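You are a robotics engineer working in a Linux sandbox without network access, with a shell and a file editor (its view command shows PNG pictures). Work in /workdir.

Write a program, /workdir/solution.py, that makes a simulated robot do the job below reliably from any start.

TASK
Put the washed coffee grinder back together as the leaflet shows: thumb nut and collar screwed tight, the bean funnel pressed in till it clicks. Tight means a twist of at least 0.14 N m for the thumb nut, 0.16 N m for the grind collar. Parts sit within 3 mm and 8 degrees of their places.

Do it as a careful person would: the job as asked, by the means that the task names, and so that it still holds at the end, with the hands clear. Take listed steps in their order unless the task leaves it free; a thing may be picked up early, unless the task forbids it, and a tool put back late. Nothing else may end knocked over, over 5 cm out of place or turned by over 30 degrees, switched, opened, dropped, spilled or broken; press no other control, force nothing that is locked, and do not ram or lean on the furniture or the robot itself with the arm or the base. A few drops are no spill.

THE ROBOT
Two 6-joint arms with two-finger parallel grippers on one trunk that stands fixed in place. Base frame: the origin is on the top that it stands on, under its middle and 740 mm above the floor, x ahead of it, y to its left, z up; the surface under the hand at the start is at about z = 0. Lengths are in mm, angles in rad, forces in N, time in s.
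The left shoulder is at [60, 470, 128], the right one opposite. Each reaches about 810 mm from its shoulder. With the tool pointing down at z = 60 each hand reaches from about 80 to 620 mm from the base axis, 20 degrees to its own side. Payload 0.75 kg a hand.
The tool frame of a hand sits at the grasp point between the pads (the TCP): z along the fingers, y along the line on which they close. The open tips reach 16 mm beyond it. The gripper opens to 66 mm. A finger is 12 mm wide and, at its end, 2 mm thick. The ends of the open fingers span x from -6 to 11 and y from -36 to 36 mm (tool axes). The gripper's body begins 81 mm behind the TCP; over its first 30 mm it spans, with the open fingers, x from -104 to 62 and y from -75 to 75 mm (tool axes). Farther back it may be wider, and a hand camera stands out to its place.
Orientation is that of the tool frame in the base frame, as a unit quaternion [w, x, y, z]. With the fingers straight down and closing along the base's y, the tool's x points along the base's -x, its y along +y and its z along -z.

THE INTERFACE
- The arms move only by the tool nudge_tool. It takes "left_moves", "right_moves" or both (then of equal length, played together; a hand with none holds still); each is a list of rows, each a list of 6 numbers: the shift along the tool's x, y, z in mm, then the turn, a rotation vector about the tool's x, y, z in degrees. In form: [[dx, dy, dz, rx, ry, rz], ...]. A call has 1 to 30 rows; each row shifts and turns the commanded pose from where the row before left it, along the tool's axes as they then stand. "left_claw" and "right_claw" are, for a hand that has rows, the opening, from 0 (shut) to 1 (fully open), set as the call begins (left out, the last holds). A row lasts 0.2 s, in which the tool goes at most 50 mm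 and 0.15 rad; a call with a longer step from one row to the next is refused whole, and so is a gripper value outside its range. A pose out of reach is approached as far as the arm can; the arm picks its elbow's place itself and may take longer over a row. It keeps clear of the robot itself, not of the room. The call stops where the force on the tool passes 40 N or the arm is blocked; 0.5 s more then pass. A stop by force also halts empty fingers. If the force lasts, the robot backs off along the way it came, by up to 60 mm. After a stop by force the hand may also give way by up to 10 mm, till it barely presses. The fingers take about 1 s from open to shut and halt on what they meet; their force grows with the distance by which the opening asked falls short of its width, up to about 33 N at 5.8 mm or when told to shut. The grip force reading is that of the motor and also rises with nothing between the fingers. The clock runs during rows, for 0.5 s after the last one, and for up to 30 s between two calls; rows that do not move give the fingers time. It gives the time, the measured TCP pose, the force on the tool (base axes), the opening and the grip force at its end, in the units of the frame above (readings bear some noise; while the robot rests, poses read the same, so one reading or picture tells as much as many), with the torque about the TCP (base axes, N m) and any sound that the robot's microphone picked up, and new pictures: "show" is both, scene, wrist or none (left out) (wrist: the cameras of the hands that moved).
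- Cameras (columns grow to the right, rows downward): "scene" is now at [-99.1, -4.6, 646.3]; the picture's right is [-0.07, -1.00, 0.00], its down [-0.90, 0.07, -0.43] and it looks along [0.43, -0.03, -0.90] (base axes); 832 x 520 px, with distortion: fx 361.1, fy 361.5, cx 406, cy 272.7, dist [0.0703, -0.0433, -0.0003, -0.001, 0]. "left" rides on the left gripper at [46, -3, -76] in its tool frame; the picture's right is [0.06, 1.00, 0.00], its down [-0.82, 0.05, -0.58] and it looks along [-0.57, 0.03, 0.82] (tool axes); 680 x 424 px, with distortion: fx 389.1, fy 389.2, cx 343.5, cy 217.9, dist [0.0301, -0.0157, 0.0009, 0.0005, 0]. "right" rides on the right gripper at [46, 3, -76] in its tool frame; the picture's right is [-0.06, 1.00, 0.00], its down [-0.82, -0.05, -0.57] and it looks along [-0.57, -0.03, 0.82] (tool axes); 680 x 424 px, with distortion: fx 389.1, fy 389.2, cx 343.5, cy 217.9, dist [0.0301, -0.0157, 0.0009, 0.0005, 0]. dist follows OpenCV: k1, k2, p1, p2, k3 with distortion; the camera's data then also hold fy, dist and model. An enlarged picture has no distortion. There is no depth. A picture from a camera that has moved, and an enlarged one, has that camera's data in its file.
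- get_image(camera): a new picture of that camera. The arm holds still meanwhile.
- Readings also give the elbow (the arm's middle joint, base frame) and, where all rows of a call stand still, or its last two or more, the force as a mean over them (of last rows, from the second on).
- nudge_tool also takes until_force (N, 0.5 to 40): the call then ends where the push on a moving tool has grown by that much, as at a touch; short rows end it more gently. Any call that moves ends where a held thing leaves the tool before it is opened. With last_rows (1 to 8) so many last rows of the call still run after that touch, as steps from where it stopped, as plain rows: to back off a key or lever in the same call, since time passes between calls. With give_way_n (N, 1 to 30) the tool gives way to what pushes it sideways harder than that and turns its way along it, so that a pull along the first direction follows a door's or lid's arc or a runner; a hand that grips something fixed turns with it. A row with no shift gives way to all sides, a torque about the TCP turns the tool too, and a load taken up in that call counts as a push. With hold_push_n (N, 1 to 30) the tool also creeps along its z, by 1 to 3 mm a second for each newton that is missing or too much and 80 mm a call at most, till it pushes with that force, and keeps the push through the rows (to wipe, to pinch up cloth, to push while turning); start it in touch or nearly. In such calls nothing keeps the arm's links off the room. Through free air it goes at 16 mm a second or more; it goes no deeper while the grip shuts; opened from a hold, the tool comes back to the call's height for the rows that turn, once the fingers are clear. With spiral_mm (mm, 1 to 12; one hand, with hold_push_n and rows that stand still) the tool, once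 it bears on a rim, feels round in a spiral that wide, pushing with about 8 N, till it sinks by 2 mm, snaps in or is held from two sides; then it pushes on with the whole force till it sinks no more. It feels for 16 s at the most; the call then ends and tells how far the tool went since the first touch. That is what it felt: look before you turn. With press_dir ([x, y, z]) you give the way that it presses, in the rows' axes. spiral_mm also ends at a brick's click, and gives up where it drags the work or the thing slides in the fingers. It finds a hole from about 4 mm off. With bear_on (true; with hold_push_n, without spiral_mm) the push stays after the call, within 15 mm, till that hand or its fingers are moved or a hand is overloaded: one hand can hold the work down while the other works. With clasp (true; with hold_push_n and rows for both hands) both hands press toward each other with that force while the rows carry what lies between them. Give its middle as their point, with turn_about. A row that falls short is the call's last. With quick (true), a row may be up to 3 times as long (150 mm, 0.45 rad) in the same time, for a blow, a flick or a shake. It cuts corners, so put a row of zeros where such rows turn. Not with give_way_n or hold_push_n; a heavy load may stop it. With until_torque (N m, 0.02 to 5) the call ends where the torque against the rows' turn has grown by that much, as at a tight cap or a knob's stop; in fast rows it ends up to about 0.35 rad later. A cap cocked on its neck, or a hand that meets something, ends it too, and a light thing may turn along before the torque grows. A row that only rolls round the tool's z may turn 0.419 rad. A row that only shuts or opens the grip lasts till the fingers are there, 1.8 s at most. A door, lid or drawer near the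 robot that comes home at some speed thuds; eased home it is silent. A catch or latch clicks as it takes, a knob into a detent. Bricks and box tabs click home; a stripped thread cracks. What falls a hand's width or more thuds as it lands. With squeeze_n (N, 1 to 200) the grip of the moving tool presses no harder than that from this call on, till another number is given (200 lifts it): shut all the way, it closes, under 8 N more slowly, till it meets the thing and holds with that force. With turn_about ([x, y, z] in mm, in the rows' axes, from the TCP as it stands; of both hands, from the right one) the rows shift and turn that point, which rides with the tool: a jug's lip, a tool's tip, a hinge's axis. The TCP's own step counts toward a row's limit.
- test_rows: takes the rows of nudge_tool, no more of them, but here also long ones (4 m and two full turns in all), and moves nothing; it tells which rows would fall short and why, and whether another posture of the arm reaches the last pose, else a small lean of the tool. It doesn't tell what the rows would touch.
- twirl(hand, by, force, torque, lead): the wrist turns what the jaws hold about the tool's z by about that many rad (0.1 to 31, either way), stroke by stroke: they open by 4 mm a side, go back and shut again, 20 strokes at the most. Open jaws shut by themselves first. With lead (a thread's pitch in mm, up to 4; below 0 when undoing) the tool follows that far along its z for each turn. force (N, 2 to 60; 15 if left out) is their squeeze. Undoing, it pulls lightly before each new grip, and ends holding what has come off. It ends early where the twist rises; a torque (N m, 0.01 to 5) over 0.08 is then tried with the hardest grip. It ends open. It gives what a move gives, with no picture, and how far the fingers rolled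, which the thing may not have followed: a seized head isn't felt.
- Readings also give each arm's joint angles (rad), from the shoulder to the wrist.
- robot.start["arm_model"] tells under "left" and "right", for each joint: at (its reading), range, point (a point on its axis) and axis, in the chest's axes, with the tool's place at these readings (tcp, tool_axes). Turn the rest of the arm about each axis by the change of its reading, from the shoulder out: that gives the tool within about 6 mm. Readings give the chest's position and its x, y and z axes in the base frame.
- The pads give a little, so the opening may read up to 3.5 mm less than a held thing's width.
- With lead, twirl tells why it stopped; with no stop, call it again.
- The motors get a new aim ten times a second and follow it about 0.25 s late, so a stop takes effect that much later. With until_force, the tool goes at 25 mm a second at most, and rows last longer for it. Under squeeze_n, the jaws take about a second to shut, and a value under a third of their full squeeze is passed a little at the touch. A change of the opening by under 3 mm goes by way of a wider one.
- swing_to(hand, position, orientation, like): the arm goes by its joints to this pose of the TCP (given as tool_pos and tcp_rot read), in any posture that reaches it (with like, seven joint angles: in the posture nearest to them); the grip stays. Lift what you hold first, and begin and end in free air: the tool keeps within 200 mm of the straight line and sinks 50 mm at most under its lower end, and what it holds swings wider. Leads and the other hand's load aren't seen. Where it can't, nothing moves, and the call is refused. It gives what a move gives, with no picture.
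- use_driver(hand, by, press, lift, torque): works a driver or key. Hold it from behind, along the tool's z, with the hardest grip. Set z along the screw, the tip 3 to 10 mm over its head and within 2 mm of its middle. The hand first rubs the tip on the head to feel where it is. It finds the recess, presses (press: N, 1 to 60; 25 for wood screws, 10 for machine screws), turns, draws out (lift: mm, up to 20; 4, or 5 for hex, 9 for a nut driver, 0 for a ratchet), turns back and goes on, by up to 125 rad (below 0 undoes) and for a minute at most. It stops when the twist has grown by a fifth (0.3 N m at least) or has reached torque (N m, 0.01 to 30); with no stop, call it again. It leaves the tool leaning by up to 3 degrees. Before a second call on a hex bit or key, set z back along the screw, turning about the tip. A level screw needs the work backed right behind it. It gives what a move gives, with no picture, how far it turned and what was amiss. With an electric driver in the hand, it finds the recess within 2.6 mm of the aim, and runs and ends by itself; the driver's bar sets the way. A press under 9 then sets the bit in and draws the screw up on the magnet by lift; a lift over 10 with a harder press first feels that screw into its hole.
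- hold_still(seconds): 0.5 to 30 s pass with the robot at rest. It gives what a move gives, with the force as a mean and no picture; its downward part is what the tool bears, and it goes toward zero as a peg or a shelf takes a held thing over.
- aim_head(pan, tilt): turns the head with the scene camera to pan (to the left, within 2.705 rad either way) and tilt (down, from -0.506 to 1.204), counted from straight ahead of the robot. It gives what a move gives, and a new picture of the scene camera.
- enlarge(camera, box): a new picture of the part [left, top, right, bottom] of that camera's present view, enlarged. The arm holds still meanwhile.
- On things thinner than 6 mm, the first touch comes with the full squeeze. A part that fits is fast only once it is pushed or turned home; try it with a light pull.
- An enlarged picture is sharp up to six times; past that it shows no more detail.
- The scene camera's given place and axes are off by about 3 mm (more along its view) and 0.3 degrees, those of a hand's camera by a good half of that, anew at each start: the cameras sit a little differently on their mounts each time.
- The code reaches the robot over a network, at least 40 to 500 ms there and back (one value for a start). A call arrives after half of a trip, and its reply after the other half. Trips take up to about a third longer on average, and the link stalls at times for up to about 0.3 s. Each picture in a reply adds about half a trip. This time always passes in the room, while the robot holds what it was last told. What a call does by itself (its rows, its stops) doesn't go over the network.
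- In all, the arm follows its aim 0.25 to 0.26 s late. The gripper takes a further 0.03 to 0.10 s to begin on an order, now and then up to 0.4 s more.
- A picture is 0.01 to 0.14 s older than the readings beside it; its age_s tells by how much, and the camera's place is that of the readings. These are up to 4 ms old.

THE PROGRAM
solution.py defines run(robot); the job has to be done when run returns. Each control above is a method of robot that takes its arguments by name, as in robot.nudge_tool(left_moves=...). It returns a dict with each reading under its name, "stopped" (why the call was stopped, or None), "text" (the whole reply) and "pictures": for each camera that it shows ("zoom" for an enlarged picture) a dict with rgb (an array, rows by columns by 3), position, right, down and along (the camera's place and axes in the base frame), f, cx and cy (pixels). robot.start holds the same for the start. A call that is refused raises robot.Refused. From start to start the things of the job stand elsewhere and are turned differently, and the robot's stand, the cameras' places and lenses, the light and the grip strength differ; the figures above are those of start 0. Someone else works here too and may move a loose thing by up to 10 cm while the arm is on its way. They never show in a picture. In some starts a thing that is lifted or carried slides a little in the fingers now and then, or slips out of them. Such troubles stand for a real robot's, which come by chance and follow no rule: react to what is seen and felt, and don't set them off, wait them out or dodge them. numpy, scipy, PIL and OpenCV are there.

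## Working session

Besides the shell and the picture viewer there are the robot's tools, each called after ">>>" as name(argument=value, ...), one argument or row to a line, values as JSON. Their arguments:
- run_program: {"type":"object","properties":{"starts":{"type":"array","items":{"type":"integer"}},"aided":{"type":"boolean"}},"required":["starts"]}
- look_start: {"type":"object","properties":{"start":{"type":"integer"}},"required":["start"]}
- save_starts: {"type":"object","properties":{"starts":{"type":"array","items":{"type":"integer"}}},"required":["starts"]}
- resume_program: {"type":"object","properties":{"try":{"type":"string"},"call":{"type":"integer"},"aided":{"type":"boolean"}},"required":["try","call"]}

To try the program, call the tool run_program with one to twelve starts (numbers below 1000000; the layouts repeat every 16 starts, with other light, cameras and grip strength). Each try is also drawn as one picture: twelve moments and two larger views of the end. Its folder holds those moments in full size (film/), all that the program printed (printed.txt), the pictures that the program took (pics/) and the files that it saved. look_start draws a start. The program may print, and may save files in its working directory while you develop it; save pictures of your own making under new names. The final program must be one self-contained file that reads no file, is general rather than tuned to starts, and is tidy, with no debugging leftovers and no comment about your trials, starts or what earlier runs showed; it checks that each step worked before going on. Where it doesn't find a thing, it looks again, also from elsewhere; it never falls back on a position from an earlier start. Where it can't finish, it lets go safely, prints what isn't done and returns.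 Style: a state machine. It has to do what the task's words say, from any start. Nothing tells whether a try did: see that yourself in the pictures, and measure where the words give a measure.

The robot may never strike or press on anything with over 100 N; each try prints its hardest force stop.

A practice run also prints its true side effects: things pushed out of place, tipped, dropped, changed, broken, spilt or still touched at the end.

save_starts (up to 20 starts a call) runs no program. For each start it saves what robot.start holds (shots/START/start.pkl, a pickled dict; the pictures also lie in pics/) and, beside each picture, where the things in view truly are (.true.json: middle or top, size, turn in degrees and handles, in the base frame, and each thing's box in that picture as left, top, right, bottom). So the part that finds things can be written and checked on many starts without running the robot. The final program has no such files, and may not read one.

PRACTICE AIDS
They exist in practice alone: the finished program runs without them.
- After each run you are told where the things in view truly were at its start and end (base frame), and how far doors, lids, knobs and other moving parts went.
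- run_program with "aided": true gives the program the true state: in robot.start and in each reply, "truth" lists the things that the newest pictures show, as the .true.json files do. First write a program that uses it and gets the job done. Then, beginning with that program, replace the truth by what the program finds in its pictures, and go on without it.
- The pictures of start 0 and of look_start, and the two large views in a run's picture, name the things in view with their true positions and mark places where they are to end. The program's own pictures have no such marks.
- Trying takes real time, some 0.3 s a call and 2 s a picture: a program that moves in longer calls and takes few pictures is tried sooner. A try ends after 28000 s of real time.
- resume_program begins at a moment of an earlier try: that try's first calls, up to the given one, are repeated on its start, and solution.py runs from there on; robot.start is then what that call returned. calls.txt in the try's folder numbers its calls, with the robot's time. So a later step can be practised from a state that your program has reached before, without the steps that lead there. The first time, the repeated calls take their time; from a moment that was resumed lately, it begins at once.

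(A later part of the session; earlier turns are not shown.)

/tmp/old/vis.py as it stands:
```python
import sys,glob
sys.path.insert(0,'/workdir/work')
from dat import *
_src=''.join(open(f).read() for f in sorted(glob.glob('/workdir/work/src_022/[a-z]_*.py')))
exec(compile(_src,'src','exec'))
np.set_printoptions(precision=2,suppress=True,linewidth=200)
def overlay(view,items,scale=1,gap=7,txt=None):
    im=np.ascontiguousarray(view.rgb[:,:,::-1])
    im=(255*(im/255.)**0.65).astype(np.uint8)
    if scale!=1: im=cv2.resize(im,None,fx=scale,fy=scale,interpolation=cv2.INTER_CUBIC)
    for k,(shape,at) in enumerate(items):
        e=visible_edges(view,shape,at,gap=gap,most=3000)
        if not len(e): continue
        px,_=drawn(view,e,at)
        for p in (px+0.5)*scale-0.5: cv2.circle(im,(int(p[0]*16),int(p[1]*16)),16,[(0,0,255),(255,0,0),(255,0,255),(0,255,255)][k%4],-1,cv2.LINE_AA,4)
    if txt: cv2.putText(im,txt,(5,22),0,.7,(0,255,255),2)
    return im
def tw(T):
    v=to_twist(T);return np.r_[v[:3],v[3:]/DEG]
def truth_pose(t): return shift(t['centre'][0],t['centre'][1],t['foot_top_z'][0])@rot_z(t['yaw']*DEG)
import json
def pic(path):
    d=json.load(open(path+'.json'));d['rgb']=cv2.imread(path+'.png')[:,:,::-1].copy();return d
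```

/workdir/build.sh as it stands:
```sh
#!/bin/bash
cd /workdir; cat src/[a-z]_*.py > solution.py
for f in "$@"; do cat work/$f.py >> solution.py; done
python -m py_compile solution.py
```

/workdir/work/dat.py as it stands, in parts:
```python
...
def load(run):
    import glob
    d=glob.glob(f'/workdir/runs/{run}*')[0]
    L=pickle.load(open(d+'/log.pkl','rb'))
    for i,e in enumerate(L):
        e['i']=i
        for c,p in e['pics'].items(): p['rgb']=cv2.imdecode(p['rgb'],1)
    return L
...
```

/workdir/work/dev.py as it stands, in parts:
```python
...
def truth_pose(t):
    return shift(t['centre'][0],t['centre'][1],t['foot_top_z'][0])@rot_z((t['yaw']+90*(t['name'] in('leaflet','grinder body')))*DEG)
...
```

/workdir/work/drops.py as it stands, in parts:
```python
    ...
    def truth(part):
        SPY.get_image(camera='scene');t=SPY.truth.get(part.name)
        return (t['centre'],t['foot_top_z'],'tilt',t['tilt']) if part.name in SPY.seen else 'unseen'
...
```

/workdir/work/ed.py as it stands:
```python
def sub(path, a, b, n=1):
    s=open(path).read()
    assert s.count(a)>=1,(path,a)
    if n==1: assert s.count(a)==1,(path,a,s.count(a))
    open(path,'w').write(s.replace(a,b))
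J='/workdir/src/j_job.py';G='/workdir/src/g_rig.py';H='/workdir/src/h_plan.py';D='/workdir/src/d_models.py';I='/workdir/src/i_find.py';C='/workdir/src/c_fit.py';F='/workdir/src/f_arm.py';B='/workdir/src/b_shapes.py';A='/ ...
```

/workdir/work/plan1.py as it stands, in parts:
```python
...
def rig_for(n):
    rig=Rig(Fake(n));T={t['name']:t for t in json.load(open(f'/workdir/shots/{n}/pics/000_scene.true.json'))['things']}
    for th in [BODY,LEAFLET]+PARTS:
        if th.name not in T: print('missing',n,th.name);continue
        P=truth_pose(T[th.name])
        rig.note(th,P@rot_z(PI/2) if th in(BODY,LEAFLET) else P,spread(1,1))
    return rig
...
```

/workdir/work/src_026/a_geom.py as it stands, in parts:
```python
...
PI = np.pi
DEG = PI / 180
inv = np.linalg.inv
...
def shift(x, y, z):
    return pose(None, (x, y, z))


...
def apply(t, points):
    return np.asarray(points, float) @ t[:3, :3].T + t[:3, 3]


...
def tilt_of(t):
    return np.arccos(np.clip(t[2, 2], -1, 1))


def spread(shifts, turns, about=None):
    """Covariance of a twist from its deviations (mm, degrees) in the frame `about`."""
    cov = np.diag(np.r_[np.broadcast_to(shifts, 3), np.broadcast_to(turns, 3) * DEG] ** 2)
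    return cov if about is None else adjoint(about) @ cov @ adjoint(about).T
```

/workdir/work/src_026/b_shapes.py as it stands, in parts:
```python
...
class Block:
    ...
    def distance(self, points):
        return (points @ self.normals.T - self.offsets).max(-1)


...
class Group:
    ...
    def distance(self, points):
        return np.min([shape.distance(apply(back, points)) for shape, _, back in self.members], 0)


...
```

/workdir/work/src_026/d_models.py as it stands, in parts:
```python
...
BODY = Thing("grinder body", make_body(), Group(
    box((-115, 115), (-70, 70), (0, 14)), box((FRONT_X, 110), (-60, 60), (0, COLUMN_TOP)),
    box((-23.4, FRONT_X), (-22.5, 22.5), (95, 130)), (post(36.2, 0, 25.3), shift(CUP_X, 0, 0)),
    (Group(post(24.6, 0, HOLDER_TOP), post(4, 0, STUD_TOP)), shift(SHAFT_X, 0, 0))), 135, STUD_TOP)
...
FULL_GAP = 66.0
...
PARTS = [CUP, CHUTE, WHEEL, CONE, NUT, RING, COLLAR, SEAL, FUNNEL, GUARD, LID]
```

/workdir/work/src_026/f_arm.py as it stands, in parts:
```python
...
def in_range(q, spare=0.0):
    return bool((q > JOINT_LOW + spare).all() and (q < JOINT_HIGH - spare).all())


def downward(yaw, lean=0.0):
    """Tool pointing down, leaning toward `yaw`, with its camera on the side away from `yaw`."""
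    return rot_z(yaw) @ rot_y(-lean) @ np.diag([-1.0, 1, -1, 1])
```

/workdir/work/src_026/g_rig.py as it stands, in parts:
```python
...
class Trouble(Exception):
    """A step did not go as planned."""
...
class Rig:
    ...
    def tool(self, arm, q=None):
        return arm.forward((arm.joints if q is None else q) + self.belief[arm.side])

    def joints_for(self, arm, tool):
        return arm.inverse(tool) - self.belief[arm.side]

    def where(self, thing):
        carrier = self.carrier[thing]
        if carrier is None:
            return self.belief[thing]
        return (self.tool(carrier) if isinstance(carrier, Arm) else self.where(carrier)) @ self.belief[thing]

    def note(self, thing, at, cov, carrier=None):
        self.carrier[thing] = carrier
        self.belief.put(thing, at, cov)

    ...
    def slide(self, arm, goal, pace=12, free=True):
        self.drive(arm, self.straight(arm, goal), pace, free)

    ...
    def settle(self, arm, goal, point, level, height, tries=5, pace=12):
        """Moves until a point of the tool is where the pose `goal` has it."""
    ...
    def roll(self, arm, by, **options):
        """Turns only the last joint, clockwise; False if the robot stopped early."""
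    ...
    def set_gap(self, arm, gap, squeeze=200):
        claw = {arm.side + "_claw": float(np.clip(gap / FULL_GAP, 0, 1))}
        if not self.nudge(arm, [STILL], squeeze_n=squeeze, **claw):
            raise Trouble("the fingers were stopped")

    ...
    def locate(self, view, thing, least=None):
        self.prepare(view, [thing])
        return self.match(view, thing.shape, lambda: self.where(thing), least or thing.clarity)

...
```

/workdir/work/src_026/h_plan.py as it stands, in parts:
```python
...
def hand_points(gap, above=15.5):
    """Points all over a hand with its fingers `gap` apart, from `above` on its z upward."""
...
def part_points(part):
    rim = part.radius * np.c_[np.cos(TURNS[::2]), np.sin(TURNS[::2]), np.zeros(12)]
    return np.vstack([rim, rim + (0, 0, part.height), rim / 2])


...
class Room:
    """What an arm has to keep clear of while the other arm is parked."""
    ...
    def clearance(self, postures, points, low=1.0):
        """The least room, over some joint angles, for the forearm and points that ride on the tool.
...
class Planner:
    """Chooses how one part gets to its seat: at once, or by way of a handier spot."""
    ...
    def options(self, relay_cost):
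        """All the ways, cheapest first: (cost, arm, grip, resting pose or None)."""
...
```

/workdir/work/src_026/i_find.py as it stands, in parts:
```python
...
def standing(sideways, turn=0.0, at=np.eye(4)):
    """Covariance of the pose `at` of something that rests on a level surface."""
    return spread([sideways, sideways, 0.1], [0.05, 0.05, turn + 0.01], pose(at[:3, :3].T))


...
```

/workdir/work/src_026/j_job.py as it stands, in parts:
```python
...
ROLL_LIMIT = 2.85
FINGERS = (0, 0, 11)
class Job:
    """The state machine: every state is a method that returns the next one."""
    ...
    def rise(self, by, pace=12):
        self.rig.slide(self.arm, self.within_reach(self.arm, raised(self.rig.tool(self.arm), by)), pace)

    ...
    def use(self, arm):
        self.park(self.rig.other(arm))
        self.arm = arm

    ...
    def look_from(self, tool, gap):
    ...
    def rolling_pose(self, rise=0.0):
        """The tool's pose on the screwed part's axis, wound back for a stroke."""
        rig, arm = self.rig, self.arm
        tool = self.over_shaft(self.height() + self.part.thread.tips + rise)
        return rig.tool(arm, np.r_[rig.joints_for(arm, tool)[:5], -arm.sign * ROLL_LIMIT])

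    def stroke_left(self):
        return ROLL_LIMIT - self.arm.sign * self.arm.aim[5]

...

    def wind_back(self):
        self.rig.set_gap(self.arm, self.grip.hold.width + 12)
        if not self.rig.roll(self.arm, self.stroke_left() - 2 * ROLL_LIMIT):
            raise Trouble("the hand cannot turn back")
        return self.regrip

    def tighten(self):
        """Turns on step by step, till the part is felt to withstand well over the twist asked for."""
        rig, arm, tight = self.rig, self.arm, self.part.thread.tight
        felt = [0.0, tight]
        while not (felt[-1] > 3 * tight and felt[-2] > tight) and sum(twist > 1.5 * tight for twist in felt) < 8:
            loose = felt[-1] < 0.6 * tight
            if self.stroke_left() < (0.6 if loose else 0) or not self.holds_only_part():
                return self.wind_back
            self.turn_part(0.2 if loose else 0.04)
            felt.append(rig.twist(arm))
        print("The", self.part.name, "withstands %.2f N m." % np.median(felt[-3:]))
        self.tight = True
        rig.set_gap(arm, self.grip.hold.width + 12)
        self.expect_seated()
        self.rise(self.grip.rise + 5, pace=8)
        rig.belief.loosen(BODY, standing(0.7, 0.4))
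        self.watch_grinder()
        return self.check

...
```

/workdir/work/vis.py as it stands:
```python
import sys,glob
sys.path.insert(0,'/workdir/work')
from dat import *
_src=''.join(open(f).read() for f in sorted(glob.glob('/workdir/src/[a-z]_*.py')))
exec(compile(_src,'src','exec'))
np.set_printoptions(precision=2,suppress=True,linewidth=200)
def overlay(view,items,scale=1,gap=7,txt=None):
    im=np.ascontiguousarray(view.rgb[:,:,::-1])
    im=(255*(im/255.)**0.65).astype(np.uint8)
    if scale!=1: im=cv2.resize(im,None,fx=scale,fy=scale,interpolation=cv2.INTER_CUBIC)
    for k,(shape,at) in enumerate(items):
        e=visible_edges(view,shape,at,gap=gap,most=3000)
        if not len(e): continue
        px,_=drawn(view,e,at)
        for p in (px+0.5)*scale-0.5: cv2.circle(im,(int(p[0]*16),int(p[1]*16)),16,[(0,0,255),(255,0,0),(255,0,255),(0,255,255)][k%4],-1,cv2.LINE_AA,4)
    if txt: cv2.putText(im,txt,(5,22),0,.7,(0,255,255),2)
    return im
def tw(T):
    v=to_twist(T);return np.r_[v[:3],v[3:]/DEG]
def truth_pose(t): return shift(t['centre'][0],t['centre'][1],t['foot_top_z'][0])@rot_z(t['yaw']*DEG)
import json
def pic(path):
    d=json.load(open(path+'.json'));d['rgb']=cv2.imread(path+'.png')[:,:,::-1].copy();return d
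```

```bash
cd /workdir && awk '/===== thumb nut/,/===== ring burr/' runs/022_start74/trace.txt | grep -v "fit\|push" | tail -90 | cut -c1-140
```

```text
#192 436s    roll 2.85 True tilt 0.1 screwed 2.62 twist 0.02 gap 37.2
#192 436s -- regrip
#195 441s    bear 4.0 z 206.9 F [9.5, -13.5, 6.4] M [0.19, 0.15, -0.02] gap 37.2
#196 442s    gap 0 -> 22.2 32.6 z 206.8
#196 442s -- screw
#197 446s    roll -2.64 True tilt 0.2 screwed 2.62 twist 0.07 gap 22.2
#197 446s -- wind_back
#198 448s    gap 37 -> 37.2 0.1 z 205.4
#199 452s    roll 2.85 True tilt 0.2 screwed 3.50 twist 0.00 gap 37.2
#199 452s -- regrip
#201 454s    bear 4.0 z 201.1 F [12.3, -17.1, 6.7] M [0.23, 0.13, 0.0] gap 37.2
#202 456s    gap 0 -> 22.2 32.6 z 200.5
#202 456s -- screw
#203 461s    roll -2.64 True tilt 0.5 screwed 3.50 twist 0.09 gap 22.2
#203 461s -- wind_back
#204 462s    gap 37 -> 37.2 0.0 z 200.5
#205 466s    roll 2.85 True tilt 0.3 screwed 4.37 twist -0.08 gap 37.2
#205 466s -- regrip
#207 469s    bear 4.0 z 200.3 F [6.6, -9.0, 1.5] M [-0.01, -0.04, -0.03] gap 37.2
#208 471s    gap 0 -> 22.2 32.9 z 200.7
#208 471s -- screw
#209 475s    roll -2.64 True tilt 0.5 screwed 4.37 twist 0.04 gap 22.2
#209 475s -- wind_back
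#210 476s    gap 37 -> 37.2 0.0 z 204.2
#211 480s    roll 2.85 True tilt 0.4 screwed 5.25 twist -0.05 gap 37.2
#211 480s -- regrip
#215 486s    bear 4.0 z 197.5 F [10.9, -16.3, 6.1] M [0.23, 0.13, -0.03] gap 37.2
#216 488s    gap 0 -> 22.6 33.0 z 197.3
#216 488s -- screw
#217 489s    !! {'stopped': 'stopped in row 3 (left hand): the torque grew by the amount asked; the commanded pose is now the measured one'}
#217 489s    roll 2.48 False tilt 0.7 screwed 5.25 twist -0.09 gap 22.4
#217 489s -- tighten
#218 491s    roll 2.47 True tilt 0.7 screwed 5.31 twist 0.07 gap 22.2
#219 492s    roll 2.27 True tilt 0.8 screwed 5.31 twist 0.06 gap 22.2
#220 494s    roll 2.07 True tilt 0.9 screwed 5.34 twist 0.12 gap 22.4
#221 495s    roll 2.03 True tilt 0.9 screwed 5.37 twist 0.09 gap 22.4
#222 497s    roll 1.99 True tilt 0.9 screwed 5.38 twist 0.05 gap 22.4
#223 498s    roll 1.80 True tilt 1.0 screwed 5.38 twist 0.12 gap 22.4
#224 500s    roll 1.76 True tilt 1.0 screwed 5.41 twist 0.18 gap 22.4
#225 501s    roll 1.72 True tilt 1.1 screwed 5.42 twist 0.23 gap 22.4
#226 503s    roll 1.69 True tilt 1.1 screwed 5.43 twist 0.23 gap 22.4
#227 504s    roll 1.65 True tilt 1.1 screwed 5.43 twist 0.28 gap 22.4
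#228 506s    roll 1.60 True tilt 1.2 screwed 5.44 twist 0.25 gap 22.4
#229 507s    roll 1.55 True tilt 1.3 screwed 5.45 twist 0.14 gap 22.4
#230 509s    roll 1.51 True tilt 1.3 screwed 5.45 twist 0.14 gap 22.4
#231 510s    roll 1.47 True tilt 1.3 screwed 5.46 twist 0.05 gap 22.4
#232 512s    roll 1.27 True tilt 1.5 screwed 5.47 twist 0.12 gap 22.4
#233 513s    roll 1.23 True tilt 1.5 screwed 5.50 twist 0.10 gap 22.4
#234 515s    roll 1.19 True tilt 1.5 screwed 5.51 twist 0.10 gap 22.4
#235 516s    roll 1.15 True tilt 1.5 screwed 5.51 twist 0.07 gap 22.4
#236 518s    roll 0.95 True tilt 1.5 screwed 5.52 twist 0.10 gap 22.4
#237 520s    roll 0.92 True tilt 1.9 screwed 5.55 twist 0.11 gap 22.4
#238 521s    roll 0.87 True tilt 1.7 screwed 5.55 twist 0.13 gap 22.4
#239 522s    roll 0.83 True tilt 1.7 screwed 5.56 twist 0.13 gap 22.4
#240 524s    roll 0.80 True tilt 1.7 screwed 5.57 twist 0.09 gap 22.4
#241 526s    roll 0.75 True tilt 1.7 screwed 5.57 twist 0.06 gap 22.4
#242 527s    roll 0.56 True tilt 1.8 screwed 5.58 twist 0.11 gap 22.4
#243 528s    roll 0.52 True tilt 1.8 screwed 5.61 twist 0.11 gap 22.4
#244 530s    roll 0.48 True tilt 1.7 screwed 5.62 twist 0.12 gap 22.4
#245 532s    roll 0.43 True tilt 1.8 screwed 5.63 twist 0.06 gap 22.4
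#246 533s    roll 0.24 True tilt 1.8 screwed 5.63 twist 0.08 gap 22.4
#247 535s    roll 0.05 True tilt 1.7 screwed 5.66 twist 0.23 gap 22.4
#248 536s    roll -0.01 True tilt 1.7 screwed 5.69 twist 0.08 gap 22.4
#249 538s    roll -0.05 True tilt 2.0 screwed 5.70 twist 0.07 gap 22.4
#250 539s    roll -0.25 True tilt 1.8 screwed 5.71 twist 0.10 gap 22.2
#251 541s    roll -0.29 True tilt 1.7 screwed 5.74 twist 0.10 gap 22.2
#252 542s    roll -0.33 True tilt 1.6 screwed 5.75 twist 0.08 gap 22.2
#253 544s    roll -0.53 True tilt 1.7 screwed 5.75 twist 0.12 gap 22.2
#254 545s    roll -0.57 True tilt 1.6 screwed 5.79 twist 0.11 gap 22.2
#255 547s    roll -0.61 True tilt 1.6 screwed 5.79 twist 0.13 gap 22.2
#256 548s    roll -0.65 True tilt 1.5 screwed 5.80 twist 0.09 gap 22.2
#257 550s    roll -0.69 True tilt 1.6 screwed 5.80 twist 0.06 gap 22.4
#258 551s    roll -0.89 True tilt 1.4 screwed 5.81 twist 0.08 gap 22.2
#259 553s    roll -0.93 True tilt 1.5 screwed 5.84 twist 0.03 gap 22.2
#260 554s    roll -1.13 True tilt 1.4 screwed 5.85 twist 0.12 gap 22.4
#261 556s    roll -1.17 True tilt 1.3 screwed 5.88 twist 0.07 gap 22.4
#262 557s    roll -1.36 True tilt 1.2 screwed 5.89 twist 0.12 gap 22.4
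#263 559s    roll -1.40 True tilt 0.9 screwed 5.92 twist 0.13 gap 22.4
#264 560s    roll -1.44 True tilt 1.1 screwed 5.92 twist 0.13 gap 22.4
#265 562s    roll -1.48 True tilt 1.1 screwed 5.93 twist 0.20 gap 22.4
#266 563s    roll -1.51 True tilt 1.0 screwed 5.94 twist 0.22 gap 22.4
#267 565s    roll -1.55 True tilt 0.8 screwed 5.94 twist 0.21 gap 22.2
#268 566s    roll -1.59 True tilt 1.0 screwed 5.95 twist 0.22 gap 22.2
#269 568s    gap 37 -> 37.2 0.0 z 198.7
#271 570s -- check
#272 573s    seated thumb nut [0.5 0.4 2.5] tilt 0.6
#272 573s    TRUTH thumb nut [-0.1  0. ] [187.0, 201.0] yaw 101.0 tilt 0 | body [325.0, 40.0, 99.0] -90.0 0
#272 573s -- tick_off
#272 573s -- choose
#272 573s ===== ring burr left at [341.2 223.7  -0. ] tilt 0 lean 16 skew [0. 0. 0.] rest None
```

```bash
cd /workdir && awk '/===== thumb nut/,/===== ring burr/' runs/022_start77/trace.txt | grep -v "fit\|push" | tail -70 | cut -c1-140
```

```text
#267 598s    gap 0 -> 22.3 33.4 z 205.6
#267 598s -- screw
#268 603s    roll 2.65 True tilt 4.0 screwed 1.75 twist 0.04 gap 22.3
#268 603s -- wind_back
#269 604s    gap 37 -> 37.5 0.1 z 206.1
#270 608s    roll -2.84 True tilt 3.9 screwed 2.62 twist -0.05 gap 37.5
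#270 608s -- regrip
#275 615s    bear 4.0 z 201.5 F [6.3, 6.9, 2.1] M [0.03, -0.14, -0.01] gap 37.5
#276 616s    gap 0 -> 22.3 33.4 z 202.2
#276 616s -- screw
#277 621s    roll 2.65 True tilt 2.4 screwed 2.62 twist 0.04 gap 22.3
#277 621s -- wind_back
#278 622s    gap 37 -> 37.3 0.1 z 202.5
#279 626s    roll -2.85 True tilt 2.4 screwed 3.50 twist -0.01 gap 37.3
#279 626s -- regrip
#281 629s    bear 4.0 z 198.7 F [15.0, 18.2, 6.4] M [-0.23, 0.07, -0.03] gap 37.3
#282 630s    gap 0 -> 22.3 32.4 z 198.8
#282 630s -- screw
#283 636s    roll 2.64 True tilt 2.2 screwed 3.50 twist 0.09 gap 22.3
#283 636s -- wind_back
#284 638s    gap 37 -> 37.3 0.1 z 200.0
#285 641s    roll -2.85 True tilt 2.2 screwed 4.37 twist 0.02 gap 37.3
#285 641s -- regrip
#290 649s    bear 4.0 z 201.6 F [10.9, 14.6, 5.7] M [-0.17, 0.06, -0.03] gap 37.3
#291 651s    gap 0 -> 22.3 32.4 z 201.7
#291 651s -- screw
#292 655s    roll 2.65 True tilt 3.0 screwed 4.37 twist 0.07 gap 22.3
#292 655s -- wind_back
#293 656s    gap 37 -> 37.3 0.0 z 201.6
#294 660s    roll -2.84 True tilt 3.0 screwed 5.25 twist -0.03 gap 37.3
#294 660s -- regrip
#299 667s    bear 4.0 z 196.3 F [14.1, 17.5, 5.0] M [-0.21, 0.09, 0.01] gap 37.3
#300 669s    gap 0 -> 23.0 32.3 z 196.7
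#300 669s -- screw
#301 670s    !! {'stopped': 'stopped in row 3 (right hand): the torque grew by the amount asked; the commanded pose is now the measured one'
#301 670s    roll -2.67 False tilt 2.7 screwed 5.25 twist -0.12 gap 22.5
#301 670s -- tighten
#302 671s    roll -2.65 True tilt 2.7 screwed 5.28 twist 0.04 gap 22.3
#303 672s    roll -2.46 True tilt 2.7 screwed 5.28 twist 0.10 gap 22.3
#304 674s    roll -2.42 True tilt 2.6 screwed 5.31 twist 0.09 gap 22.3
#305 675s    roll -2.38 True tilt 2.7 screwed 5.32 twist 0.08 gap 22.3
#306 676s    roll -2.19 True tilt 2.7 screwed 5.32 twist 0.25 gap 22.3
#307 678s    roll -2.14 True tilt 2.6 screwed 5.35 twist 0.17 gap 22.5
#308 679s    roll -2.11 True tilt 2.6 screwed 5.36 twist 0.16 gap 22.5
#309 680s    roll -2.07 True tilt 2.6 screwed 5.37 twist 0.14 gap 22.5
#310 682s    roll -2.03 True tilt 2.6 screwed 5.37 twist 0.10 gap 22.3
#311 683s    roll -1.98 True tilt 2.5 screwed 5.38 twist 0.10 gap 22.3
#312 684s    roll -1.95 True tilt 2.5 screwed 5.39 twist 0.07 gap 22.3
#313 686s    roll -1.75 True tilt 2.5 screwed 5.39 twist 0.19 gap 22.5
#314 687s    roll -1.71 True tilt 2.4 screwed 5.42 twist 0.15 gap 22.5
#315 688s    roll -1.67 True tilt 2.4 screwed 5.43 twist 0.15 gap 22.5
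#316 689s    roll -1.62 True tilt 2.4 screwed 5.44 twist 0.16 gap 22.3
#317 691s    roll -1.58 True tilt 2.4 screwed 5.44 twist 0.12 gap 22.3
#318 692s    roll -1.55 True tilt 2.4 screwed 5.45 twist 0.09 gap 22.3
#319 693s    roll -1.50 True tilt 2.4 screwed 5.46 twist 0.19 gap 22.3
#320 695s    roll -1.47 True tilt 2.4 screwed 5.46 twist 0.16 gap 22.3
#321 696s    roll -1.43 True tilt 2.4 screwed 5.47 twist 0.22 gap 22.5
#322 697s    roll -1.39 True tilt 2.3 screwed 5.47 twist 0.24 gap 22.5
#323 698s    roll -1.36 True tilt 2.3 screwed 5.48 twist 0.29 gap 22.5
#324 700s    roll -1.32 True tilt 2.3 screwed 5.48 twist 0.30 gap 22.5
#325 701s    roll -1.28 True tilt 2.2 screwed 5.49 twist 0.26 gap 22.5
#326 702s    roll -1.24 True tilt 2.1 screwed 5.50 twist 0.29 gap 22.3
#327 704s    roll -1.21 True tilt 2.1 screwed 5.50 twist 0.32 gap 22.3
#328 705s    gap 37 -> 37.5 0.0 z 197.9
#330 708s -- check
#331 710s    seated thumb nut [ 0.1 -0.2  2.2] tilt 0.2
#331 710s    TRUTH thumb nut [-0.1  0. ] [188.0, 202.0] yaw -38.0 tilt 0 | body [375.0, -60.0, 99.0] -90.0 0
#331 710s -- tick_off
#331 710s -- choose
#332 719s ===== ring burr left at [378.4  67.7  -0. ] tilt 0 lean 40 skew [0. 0. 0.] rest None
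```

```bash
cd /workdir/work && cat > e2.py <<'E'
from ed import *
sub(J,'''        """Turns on step by step, till the part is felt to withstand well over the twist asked for."""
''','''        """Turns on step by step, till the part stops hard or keeps withstanding well over the twist asked for."""
''')
sub(J,'''        while not (felt[-1] > 3 * tight and felt[-2] > tight) and sum(twist > 1.5 * tight for twist in felt) < 8:
''','''        while not (felt[-1] > 3 * tight and felt[-2] > tight or np.sum(np.array(felt[-14:]) > 1.5 * tight) >= 12):
''')
sub(J,'''    def wind_back(self):
        self.rig.set_gap(self.arm, self.grip.hold.width + 12)
        if not self.rig.roll(self.arm, self.stroke_left() - 2 * ROLL_LIMIT):
            raise Trouble("the hand cannot turn back")
        return self.regrip
''','''    def wind_back(self):
        """Turns the open fingers back; over the part if they lean and have little room around it."""
        rig, arm, gap = self.rig, self.arm, self.grip.hold.width + 12
        cramped = gap > FULL_GAP and tilt_of(self.rolling_pose()) < 177 * DEG
        rig.set_gap(arm, gap)
        if cramped:
            self.rise(self.grip.rise - 3, pace=8)
        if not rig.roll(arm, self.stroke_left() - 2 * ROLL_LIMIT):
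            raise Trouble("the hand cannot turn back")
        if cramped:
            rig.settle(arm, self.rolling_pose(self.grip.rise - 3), FINGERS, level=1, height=3)
        return self.regrip
''')
E
python e2.py; cat from_nut.py; cat plan1.py; cat > far.py <<'E'


# ---- practice: push the grinder 50 mm farther away first
def SETUP(job):
    plan=Job.plan
    def first(j):
        Job.plan=plan
        rig=j.rig;arm=rig.arms[1];j.use(arm)
        b=rig.where(BODY)
        def at(x,z): return b@shift(x,0,z)@downward(0,25*DEG)@shift(0,0,-15.5)
        rig.locate(j.look_from(at(-135,70),60),BODY);b=rig.where(BODY)
        rig.settle(arm,at(-130,7),(0,0,15.5),level=1,height=1.5)
        for k in range(8):
            rig.slide(arm,at(-115+[20,40,50,54,58,62,66,70][k],7),pace=4,free=False)
            SPY.get_image(camera='scene');t=SPY.truth['grinder body'];print('## body',t['centre'],t['yaw'],rig.tool(arm)[:3,3])
            if t['centre'][0]>b[0,3]+47: break
        rig.slide(arm,shift(-15,0,0)@rig.tool(arm));j.rise(80)
        rig.note(BODY,truth_pose(t),standing(4,2));j.surveyed=False
        return j.choose
    Job.plan=first
E
cat > t47.py <<'E'
from plan1 import *
rig=rig_for(0);rig.note(BODY,shift(50,0,0)@rig.where(BODY),spread(1,1));out=[]
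for p in PARTS:
    o=Planner(rig,p).options(1.2)
    out.append('NONE' if not o else '%s%d/%.1f%s'%(o[0][1].side[0],round(o[0][2].lean/DEG),o[0][0],'' if o[0][3] is None else '>'))
    rig.note(p,p.seat,spread(1,1),BODY)
print(out)
E
cd .. && ./build.sh && cd work && python t47.py
```

```text
def SETUP(job):
    global find_body
    done=PARTS[:4];job.todo=PARTS[4:];old=find_body
    def find_body(rig,view):
        ok=old(rig,view)
        for p in done: rig.note(p,p.seat,spread(.5,1),BODY)
        return ok
    tick=Job.tick_off
    def tick_off(j):
        tick(j)
        return j.finish
    Job.tick_off=tick_off
from vis import *
import json,time
class Fake:
    def __init__(s,n): s.start=pickle.load(open(f'/workdir/shots/{n}/start.pkl','rb'))
def rig_for(n):
    rig=Rig(Fake(n));T={t['name']:t for t in json.load(open(f'/workdir/shots/{n}/pics/000_scene.true.json'))['things']}
    for th in [BODY,LEAFLET]+PARTS:
        if th.name not in T: print('missing',n,th.name);continue
        P=truth_pose(T[th.name])
        rig.note(th,P@rot_z(PI/2) if th in(BODY,LEAFLET) else P,spread(1,1))
    return rig
if __name__=='__main__':
  for n in range(16):
    rig=rig_for(n);out=[];t=time.time()
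    for p in PARTS:
        if p in rig.carrier:
            o=grip_options(rig,p,rig.where(p),rig.arms,lambda room,g:best_placing(room,p,g)[0])
            out.append('%s:%s'%(p.name.split()[-1][:3],'NONE    ' if not o else '%s%3d %3.1f'%(o[0][1].side[0],round(np.degrees(np.arcsin(o[0][2][2,0]))*-1),o[0][0])))
        rig.note(p,p.seat,spread(1,1),BODY)
    print(n,' '.join(out),'%.0fs'%(time.time()-t))
['l16/0.4', 'l-20/1.2', 'r24/0.7', 'l32/1.2', 'l32/1.4', 'NONE', 'l32/1.1', 'l32/1.1', 'r32/1.2', 'r40/3.6', 'r40/1.7']
```

```bash
cd /workdir/work && cat > t47.py <<'E'
from plan1 import *
for k,d in eval(sys.argv[1]):
    rig=rig_for(k);rig.note(BODY,shift(0,d,0)@rig.where(BODY),spread(1,1));out=[]
    b=inv(rig.where(BODY))
    near=sorted((round(BODY.hull.distance(apply(b@rig.where(p),part_points(p))).min()),p.name) for p in PARTS)[:2]
    for p in PARTS:
        o=Planner(rig,p).options(1.2)
        out.append('NONE' if not o else '%s%d/%.1f%s'%(o[0][1].side[0],round(o[0][2].lean/DEG),o[0][0],'' if o[0][3] is None else '>'))
        rig.note(p,p.seat,spread(1,1),BODY)
    print(k,near,*out,flush=True)
E
python t47.py "[(6,50),(7,50),(4,-50)]" & python t47.py "[(8,50),(13,50),(14,-50)]"; wait; grep -h "truly, at the start" /dev/null; python - <<'E'
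import json
for n in (13,14,4,6,7):
    T=json.load(open(f'/workdir/shots/{n}/pics/000_scene.true.json'))['things']
    print(n,[(t['name'].split()[-1],t['centre'][:2]) for t in T])
E
```

```text
8 [(-13, 'grounds chute'), (0, 'grind collar')] r24/1.0 l32/5.6> l32/1.1 r24/0.5 r24/0.6 l32/1.2 l32/1.8 l32/1.1 r32/1.2 r40/3.6 r40/1.7
missing 6 leaflet
6 [(-5, 'grind collar'), (0, 'grounds chute')] r16/0.4 l0/2.0> r24/0.7 l32/1.1 l32/1.1 l32/1.1 l40/2.4 l32/1.1 r32/1.3 r40/3.6 r40/1.7
missing 7 leaflet
7 [(1, 'ring burr'), (85, 'grounds chute')] r16/0.4 l24/0.9 l32/1.1 l32/1.2 l32/1.1 l-30/2.1 r32/0.9 l32/1.1 r32/1.1 r40/3.6 r40/1.7
missing 4 leaflet
4 [(0, 'bean funnel'), (43, 'dosing cup')] r16/0.8 l24/0.8 l32/1.1 l32/1.2 l32/1.1 l32/1.1 l32/1.1 l32/1.1 r32/1.2 r40/3.6 r40/1.7
13 [(-5, 'ring burr'), (5, 'cone burr')] r16/0.4 r48/3.3> r24/0.7 l-30/2.9> l32/1.1 l40/5.1> l32/1.1 r32/1.0 r32/1.1 r40/3.6 r40/1.7
missing 14 leaflet
14 [(14, 'bean funnel'), (61, 'dosing cup')] l16/0.4 l-20/1.2 l32/1.6 l32/1.1 l32/1.1 l32/1.1 l32/1.1 l32/1.1 r32/1.0 r40/3.6 r40/1.7
13 [('cup', [277.0, -315.0]), ('chute', [577.0, -21.0]), ('wheel', [138.0, -47.0]), ('burr', [491.0, 79.0]), ('burr', [377.0, 69.0]), ('seal', [305.0, 167.0]), ('guard', [320.0, -220.0]), ('lid', [448.0, -526.0]), ('nut', [503.0, 276.0]), ('collar', [262.0, 305.0]), ('funnel', [474.0, -293.0]), ('body', [375.0, -60.0]), ('leaflet', [637.0, 300.0])]
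14 [('cup', [170.0, -68.0]), ('chute', [401.0, 447.0]), ('wheel', [442.0, 168.0]), ('burr', [207.0, 270.0]), ('burr', [291.0, 252.0]), ('seal', [176.0, 346.0]), ('guard', [255.0, -227.0]), ('lid', [483.0, -315.0]), ('nut', [285.0, 184.0]), ('collar', [443.0, 261.0]), ('funnel', [535.0, -135.0]), ('body', [375.0, 40.0])]
4 [('cup', [454.0, -151.0]), ('chute', [459.0, 175.0]), ('wheel', [495.0, 292.0]), ('burr', [175.0, 322.0]), ('burr', [213.0, 128.0]), ('seal', [275.0, 384.0]), ('guard', [248.0, -295.0]), ('lid', [366.0, -338.0]), ('nut', [144.0, 219.0]), ('collar', [346.0, 279.0]), ('funnel', [327.0, -127.0]), ('body', [375.0, 40.0])]
6 [('cup', [209.0, -197.0]), ('chute', [321.0, 90.0]), ('wheel', [213.0, -13.0]), ('burr', [474.0, 263.0]), ('burr', [454.0, 333.0]), ('seal', [328.0, 206.0]), ('guard', [570.0, -214.0]), ('lid', [447.0, -482.0]), ('nut', [175.0, 252.0]), ('collar', [425.0, 74.0]), ('funnel', [338.0, -289.0]), ('body', [375.0, -60.0])]
7 [('cup', [345.0, -242.0]), ('chute', [473.0, 176.0]), ('wheel', [494.0, 303.0]), ('burr', [365.0, 178.0]), ('burr', [347.0, 86.0]), ('seal', [269.0, 332.0]), ('guard', [200.0, -274.0]), ('lid', [330.0, -505.0]), ('nut', [395.0, 237.0]), ('collar', [134.0, 64.0]), ('funnel', [485.0, -269.0]), ('body', [375.0, -60.0])]
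```

```bash
cd /workdir/work && cat > far.py <<'E'


# ---- practice: push the grinder 50 mm toward the middle line first (layout 14)
def SETUP(job):
    plan=Job.plan
    def first(j):
        Job.plan=plan
        rig=j.rig;arm=rig.arms[0];j.use(arm)
        b=rig.where(BODY)
        def at(y,z): return b@shift(32,y,z)@downward(-PI/2,56*DEG)@shift(0,0,-15.5)
        rig.locate(j.look_from(at(100,80),60),BODY);b=rig.where(BODY)
        rig.settle(arm,at(70,70),(0,0,15.5),level=1,height=2)
        for k in range(9):
            rig.slide(arm,at(60-[20,40,48,52,56,60,64,68,72][k],70),pace=4,free=False)
            SPY.get_image(camera='scene');t=SPY.truth['grinder body'];print('## body',t['centre'],t['yaw'],rig.tool(arm)[:3,3])
            if t['centre'][1]<b[1,3]-47: break
        rig.slide(arm,shift(0,40,0)@rig.tool(arm));j.rise(80)
        rig.note(BODY,truth_pose(t),standing(4,2));j.surveyed=False
        return j.choose
    Job.plan=first
E
cat > t48.py <<'E'
from plan1 import *
rig=rig_for(14);arm=rig.arms[0];b=rig.where(BODY)
def at(y,z): return b@shift(32,y,z)@downward(-PI/2,56*DEG)@shift(0,0,-15.5)
for y,z in((100,80),(70,70),(60,70),(5,70)):
    q=rig.joints_for(arm,at(y,z));print(q.round(2),in_range(q),Room(rig,arm).clearance([q],hand_points(60,-20)),Room(rig,arm,[BODY]).clearance([q],hand_points(60)))
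E
python t48.py; cd ..; ./build.sh dev far
```

```text
missing 14 leaflet
[ 0.41  0.32  1.96  1.3   0.91 -2.05] True 23.529049555277737 23.529049555277737
[ 0.48  0.37  1.91  1.34  0.86 -2.04] True 20.75738150683607 20.75738150683607
[ 0.5   0.38  1.89  1.34  0.84 -2.03] True 21.916943107338895 21.916943107338895
[ 0.62  0.46  1.76  1.34  0.77 -1.92] True -29.979629734623245 56.42167656539836
```

>>> run_program(
  starts=[14,46,62,78],
  aided=true,
)

```text
start 14: the program ran to its end; ended at 1036 s after 514 calls; force stops 0; side effects: none; picture: runs/027_start14/film.png
truly, at the start (base frame, mm): dosing cup middle [170.0, -68.0, 31.0], turned 50.0 degrees; grounds chute middle [401.0, 447.0, 22.0], turned 90.0 degrees; sweeper wheel middle [442.0, 168.0, 5.0], turned -159.0 degrees; cone burr middle [207.0, 270.0, 11.0], turned -57.0 degrees; ring burr middle [291.0, 252.0, 12.0], turned 34.0 degrees; silicone seal middle [176.0, 346.0, 5.0], turned -139.0 degrees; finger guard middle [255.0, -227.0, 28.0], turned 151.0 degrees; funnel lid middle [483.0, -315.0, 16.0], turned 36.0 degrees; thumb nut middle [285.0, 184.0, 7.0], turned -116.0 degrees; grind collar middle [443.0, 261.0, 27.0], turned -169.0 degrees; bean funnel middle [535.0, -135.0, 40.0], turned 124.0 degrees; grinder body middle [375.0, 40.0, 99.0], turned -90.0 degrees
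truly, at the end (base frame, mm): dosing cup middle [318.0, -8.0, 47.0], turned 126.0 degrees; grounds chute middle [337.0, -7.0, 121.0], turned -88.0 degrees; silicone seal middle [176.0, 346.0, 5.0], turned -139.0 degrees; finger guard middle [255.0, -227.0, 28.0], turned 151.0 degrees; funnel lid middle [483.0, -315.0, 16.0], turned 36.0 degrees; grind collar middle [420.0, -11.0, 195.0], turned 51.0 degrees; bean funnel middle [535.0, -135.0, 40.0], turned 124.0 degrees
## body [376.0, 38.0, 99.0] -90.0 [423.1 116.2  74.2]
## body [378.0, 25.0, 99.0] -90.0 [432.1 104.3  73.2]
## body [379.0, 19.0, 99.0] -90.0 [435.1  98.2  72. ]
## body [379.0, 17.0, 99.0] -90.0 [435.2  96.2  71.1]
## body [379.0, 11.0, 99.0] -89.0 [435.6  91.   71.4]
## body [380.0, 6.0, 99.0] -89.0 [436.2  86.2  71.1]
## body [380.0, 4.0, 99.0] -89.0 [436.2  83.8  70.3]
## body [380.0, 0.0, 99.0] -88.0 [436.5  79.9  70.1]
## body [380.0, -6.0, 99.0] -88.0 [435.2  73.7  68.7]
The dosing cup is in place.
The grounds chute is in place.
The sweeper wheel is in place.
The cone burr is in place.
The thumb nut withstands 0.41 N m.
The thumb nut is in place.
The ring burr is in place.
The grind collar withstands 0.36 N m.
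Trouble: the grind collar does not sit right
The grind collar withstands 0.35 N m.
Trouble: the grind collar does not sit right
Trouble: the grind collar is not on its thread
Trouble: the grind collar is not on its thread
Trouble: the grind collar is not on its thread
Trouble: the grind collar is not on its thread
Trouble: the grind collar is not on its thread
Not done: grind collar, silicone seal, bean funnel, finger guard, funnel lid
time 1036.2 calls 514

start 46: the program ran to its end; ended at 1616 s after 890 calls; force stops 0; side effects: none; picture: runs/027_start46/film.png
truly, at the start (base frame, mm): dosing cup middle [170.0, -68.0, 31.0], turned 50.0 degrees; grounds chute middle [401.0, 447.0, 22.0], turned 90.0 degrees; sweeper wheel middle [442.0, 168.0, 5.0], turned -159.0 degrees; cone burr middle [207.0, 270.0, 11.0], turned -57.0 degrees; ring burr middle [291.0, 252.0, 12.0], turned 34.0 degrees; silicone seal middle [176.0, 346.0, 5.0], turned -139.0 degrees; finger guard middle [255.0, -227.0, 28.0], turned 151.0 degrees; funnel lid middle [483.0, -315.0, 16.0], turned 36.0 degrees; thumb nut middle [285.0, 184.0, 7.0], turned -116.0 degrees; grind collar middle [443.0, 261.0, 27.0], turned -169.0 degrees; bean funnel middle [535.0, -135.0, 40.0], turned 124.0 degrees; grinder body middle [375.0, 40.0, 99.0], turned -90.0 degrees
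truly, at the end (base frame, mm): dosing cup middle [318.0, -11.0, 47.0], turned 112.0 degrees; grounds chute middle [337.0, -11.0, 121.0], turned -88.0 degrees; ring burr middle [415.0, -6.0, 180.0], turned -87.0 degrees; silicone seal middle [415.0, -7.0, 200.0], turned 104.0 degrees; finger guard middle [415.0, -8.0, 252.0], turned 168.0 degrees; funnel lid middle [414.0, -7.0, 293.0], turned -52.0 degrees; thumb nut middle [415.0, -7.0, 193.0], turned 124.0 degrees; grind collar middle [415.0, -7.0, 188.0], turned 148.0 degrees; bean funnel middle [415.0, -7.0, 245.0], turned 129.0 degrees
## body [375.0, 39.0, 99.0] -90.0 [422.4 113.3  73.5]
## body [377.0, 28.0, 99.0] -90.0 [432.  102.9  70.5]
## body [378.0, 21.0, 99.0] -90.0 [432.2  95.8  69.2]
## body [379.0, 15.0, 99.0] -89.0 [431.8  89.9  68.6]
## body [379.0, 12.0, 99.0] -89.0 [431.9  86.6  67.7]
## body [379.0, 6.0, 99.0] -88.0 [430.9  81.5  67.4]
## body [379.0, 2.0, 99.0] -88.0 [431.2  78.6  67. ]
## body [379.0, -2.0, 99.0] -88.0 [430.6  73.7  67. ]
## body [380.0, -8.0, 99.0] -88.0 [432.2  67.4  67.4]
The dosing cup is in place.
The grounds chute is in place.
The sweeper wheel is in place.
The cone burr is in place.
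The thumb nut withstands 0.41 N m.
The thumb nut is in place.
The ring burr is in place.
The grind collar withstands 0.27 N m.
Trouble: the grind collar does not sit right
The grind collar withstands 0.33 N m.
Trouble: the grind collar does not sit right
The grind collar withstands 0.27 N m.
Trouble: the grind collar does not sit right
The grind collar withstands 0.25 N m.
Trouble: the grind collar does not sit right
The grind collar withstands 0.43 N m.
The grind collar is in place.
The silicone seal is in place.
The bean funnel is in place.
The finger guard is in place.
The funnel lid is in place.
The grinder is put together.
time 1615.6 calls 890

start 62: the program ran to its end; ended at 1501 s after 821 calls; force stops 0; side effects: none; picture: runs/027_start62/film.png
truly, at the start (base frame, mm): dosing cup middle [170.0, -68.0, 31.0], turned 50.0 degrees; grounds chute middle [401.0, 447.0, 22.0], turned 90.0 degrees; sweeper wheel middle [442.0, 168.0, 5.0], turned -159.0 degrees; cone burr middle [207.0, 270.0, 11.0], turned -57.0 degrees; ring burr middle [291.0, 252.0, 12.0], turned 34.0 degrees; silicone seal middle [176.0, 346.0, 5.0], turned -139.0 degrees; finger guard middle [255.0, -227.0, 28.0], turned 151.0 degrees; funnel lid middle [483.0, -315.0, 16.0], turned 36.0 degrees; thumb nut middle [285.0, 184.0, 7.0], turned -116.0 degrees; grind collar middle [443.0, 260.0, 27.0], turned -169.0 degrees; bean funnel middle [535.0, -135.0, 40.0], turned 124.0 degrees; grinder body middle [375.0, 40.0, 99.0], turned -90.0 degrees
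truly, at the end (base frame, mm): dosing cup middle [316.0, -7.0, 47.0], turned 66.0 degrees; grounds chute middle [335.0, -6.0, 121.0], turned -88.0 degrees; ring burr middle [414.0, -4.0, 180.0], turned -88.0 degrees; silicone seal middle [414.0, -3.0, 203.0], turned 100.0 degrees; finger guard middle [414.0, -3.0, 255.0], turned 167.0 degrees; funnel lid middle [413.0, -4.0, 296.0], turned -52.0 degrees; thumb nut middle [413.0, -4.0, 193.0], turned 123.0 degrees; grind collar middle [413.0, -4.0, 191.0], turned 167.0 degrees; bean funnel middle [413.0, -4.0, 248.0], turned 129.0 degrees
## body [376.0, 38.0, 99.0] -90.0 [422.6 114.4  73.7]
## body [377.0, 28.0, 99.0] -90.0 [431.8 104.8  71.5]
## body [378.0, 21.0, 99.0] -90.0 [434.3  98.   70.8]
## body [378.0, 15.0, 99.0] -89.0 [434.1  92.   70.3]
## body [378.0, 10.0, 99.0] -89.0 [435.2  87.8  70.2]
## body [378.0, 7.0, 99.0] -89.0 [434.6  85.1  70. ]
## body [378.0, 4.0, 99.0] -89.0 [434.6  81.2  70.3]
## body [378.0, 0.0, 99.0] -88.0 [435.6  78.4  69.9]
## body [378.0, -5.0, 99.0] -88.0 [435.8  72.9  70.2]
Trouble: the dosing cup is not where it was seen
The dosing cup is in place.
The grounds chute is in place.
The sweeper wheel is in place.
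The cone burr is in place.
Trouble: a part slipped out of the fingers
The thumb nut withstands 0.40 N m.
The thumb nut is in place.
The ring burr is in place.
The grind collar withstands 0.29 N m.
Trouble: the grind collar does not sit right
The grind collar withstands 0.31 N m.
Trouble: the grind collar does not sit right
The grind collar withstands 0.34 N m.
Trouble: the grind collar does not sit right
The grind collar withstands 0.26 N m.
Trouble: the grind collar does not sit right
The grind collar withstands 0.29 N m.
Trouble: the grind collar does not sit right
The grind collar withstands 0.34 N m.
The grind collar is in place.
The silicone seal is in place.
The bean funnel is in place.
The finger guard is in place.
The funnel lid is in place.
The grinder is put together.
time 1501.1 calls 821

start 78: the program ran to its end; ended at 1646 s after 699 calls; force stops 0; side effects: none; picture: runs/027_start78/film.png
truly, at the start (base frame, mm): dosing cup middle [170.0, -68.0, 31.0], turned 50.0 degrees; grounds chute middle [401.0, 447.0, 22.0], turned 90.0 degrees; sweeper wheel middle [442.0, 168.0, 5.0], turned -159.0 degrees; cone burr middle [207.0, 270.0, 11.0], turned -57.0 degrees; ring burr middle [291.0, 252.0, 12.0], turned 34.0 degrees; silicone seal middle [176.0, 346.0, 5.0], turned -139.0 degrees; finger guard middle [255.0, -227.0, 28.0], turned 151.0 degrees; funnel lid middle [483.0, -315.0, 16.0], turned 36.0 degrees; thumb nut middle [285.0, 184.0, 7.0], turned -116.0 degrees; grind collar middle [443.0, 260.0, 27.0], turned -169.0 degrees; bean funnel middle [535.0, -135.0, 40.0], turned 124.0 degrees; grinder body middle [375.0, 40.0, 99.0], turned -90.0 degrees
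truly, at the end (base frame, mm): dosing cup middle [318.0, -3.0, 47.0], turned 111.0 degrees; grounds chute middle [337.0, -4.0, 121.0], turned -90.0 degrees; ring burr middle [415.0, -3.0, 180.0], turned -90.0 degrees; silicone seal middle [176.0, 346.0, 5.0], turned -139.0 degrees; finger guard middle [255.0, -227.0, 28.0], turned 151.0 degrees; funnel lid middle [483.0, -315.0, 16.0], turned 36.0 degrees; thumb nut middle [415.0, -3.0, 193.0], turned 112.0 degrees; grind collar middle [415.0, -3.0, 192.0], turned -90.0 degrees; bean funnel middle [535.0, -135.0, 40.0], turned 124.0 degrees
## body [375.0, 38.0, 99.0] -90.0 [423.6 115.9  75. ]
## body [377.0, 28.0, 99.0] -90.0 [435.4 106.3  72.9]
## body [378.0, 23.0, 99.0] -90.0 [438.  101.7  72.9]
## body [378.0, 18.0, 99.0] -90.0 [439.3  97.   72.8]
## body [379.0, 14.0, 99.0] -90.0 [437.7  92.1  71.5]
## body [379.0, 10.0, 99.0] -90.0 [437.7  88.4  71.3]
## body [379.0, 5.0, 99.0] -90.0 [437.4  83.8  70.6]
## body [380.0, 1.0, 99.0] -90.0 [437.4  79.9  70.9]
## body [380.0, -4.0, 99.0] -90.0 [437.6  74.8  71.3]
The dosing cup is in place.
Trouble: the grounds chute is not where it was seen
The grounds chute is in place.
The sweeper wheel is in place.
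The cone burr is in place.
Trouble: a part slipped out of the fingers
Trouble: a part slipped out of the fingers
The thumb nut withstands 0.34 N m.
The thumb nut is in place.
The ring burr is in place.
The grind collar withstands 0.27 N m.
Trouble: the grind collar does not sit right
The grind collar withstands 0.27 N m.
Trouble: the grind collar does not sit right
The grind collar withstands 0.30 N m.
Trouble: the grind collar does not sit right
The grind collar withstands 0.25 N m.
Trouble: the grind collar does not sit right
The grind collar withstands 0.26 N m.
Trouble: the grind collar does not sit right
The grind collar withstands 0.30 N m.
Trouble: the grind collar does not sit right
The grind collar withstands 0.24 N m.
Trouble: the grind collar does not sit right
Not done: grind collar, silicone seal, bean funnel, finger guard, funnel lid
time 1645.3 calls 699
```

```bash
cd /workdir; awk '/===== grind collar/,/TROUBLE/' runs/027_start46/trace.txt | grep -v "fit\|push" | tail -120 | cut -c1-150
```

```text
#349 708s ===== grind collar left at [446.2 261.5   0. ] tilt 0 lean 32 skew [0. 0. 0.] rest None
#349 708s -- approach
#350 710s    gap 66.0 -> 65.5 0.0 z 225.9
#352 715s -- hover
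#354 718s -- take
#363 731s    bear 0 z 42.5 F [-0.6, 1.6, -2.0] M [-0.12, -0.14, -0.13] gap 65.5
#364 732s    gap 0 -> 57.3 30.2 z 42.7
#366 735s -- carry
#368 743s -- align
#370 744s    sighted [ -4.9  -1.2 218.1] doubt 3.70
#370 744s    TRUTH grind collar [-3.1 -1.2] [216.0, 271.0] yaw 148.0 tilt 0 | body [380.0, -8.0, 99.0] -88.0 0
#376 754s    sighted [  1.6  -1.1 181.9] doubt 0.94
#376 754s    TRUTH grind collar [ 1.9 -1.2] [182.0, 237.0] yaw 148.0 tilt 1 | body [380.0, -8.0, 99.0] -88.0 0
#378 758s    aligned [  0.   -0.2 179.9]
#378 758s -- insert
#380 761s -- let_go
#381 762s    bear 0 z 212.7 F [6.2, -8.2, 2.2] M [0.28, 0.27, 0.02] gap 57.3
#382 764s    gap 68.8 -> 65.9 0.0 z 213.0
#383 766s -- reach_thread
#385 772s    gap 66.0 -> 65.9 0.0 z 300.7
#388 782s    seated grind collar [-0.   0.  10.4] tilt 0.2
#388 782s    TRUTH grind collar [-0.1  0.8] [170.0, 224.0] yaw 149.0 tilt 0 | body [380.0, -8.0, 99.0] -88.0 0
#388 782s -- regrip
#393 791s    bear 0 z 218.8 F [5.2, 7.8, 5.1] M [-0.21, 0.08, -0.03] gap 65.9
#394 792s    gap 0 -> 59.7 16.8 z 218.6
#395 794s    bear 7 z 218.4 F [9.0, 11.9, 12.5] M [-0.31, 0.12, -0.05] gap 59.7
#395 794s -- catch_thread
#396 795s    !! {'stopped': 'stopped in row 3 (right hand): the torque grew by the amount asked; the commanded pose is now the measured one'}
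#396 795s    roll -2.65 False tilt 17.4 z 217.3 screwed 0.00 twist -0.07 gap 60.1
#396 795s -- tighten
#397 796s    roll -2.64 True tilt 17.4 z 217.5 screwed 0.03 twist 0.20 gap 59.7
#398 797s    roll -2.61 True tilt 17.3 z 217.3 screwed 0.03 twist 0.28 gap 59.7
#399 798s    roll -2.57 True tilt 17.3 z 216.9 screwed 0.04 twist 0.23 gap 60.1
#400 800s    roll -2.54 True tilt 17.3 z 216.7 screwed 0.04 twist 0.33 gap 60.1
#401 801s    roll -2.49 True tilt 17.3 z 216.8 screwed 0.05 twist 0.26 gap 60.5
#402 802s    roll -2.45 True tilt 17.3 z 216.7 screwed 0.06 twist 0.31 gap 60.5
#403 804s    roll -2.42 True tilt 17.2 z 216.5 screwed 0.06 twist 0.29 gap 60.8
#404 805s    roll -2.37 True tilt 17.2 z 216.3 screwed 0.07 twist 0.31 gap 60.8
#405 806s    roll -2.33 True tilt 17.2 z 215.9 screwed 0.08 twist 0.26 gap 61.2
#406 808s    roll -2.29 True tilt 17.1 z 215.9 screwed 0.08 twist 0.25 gap 61.2
#407 809s    roll -2.25 True tilt 17.1 z 215.6 screwed 0.09 twist 0.25 gap 61.6
#408 811s    roll -2.21 True tilt 17.1 z 215.4 screwed 0.10 twist 0.26 gap 62.0
#409 812s    roll -2.18 True tilt 17.1 z 215.4 screwed 0.10 twist 0.24 gap 62.0
#410 813s    roll -2.13 True tilt 17.1 z 215.4 screwed 0.11 twist 0.27 gap 62.0
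#411 815s    roll -2.09 True tilt 17.1 z 215.4 screwed 0.11 twist 0.27 gap 62.4
#412 816s    gap 70.8 -> 65.9 0.1 z 216.6
#414 819s -- check
#415 821s TROUBLE check the grind collar does not sit right
```

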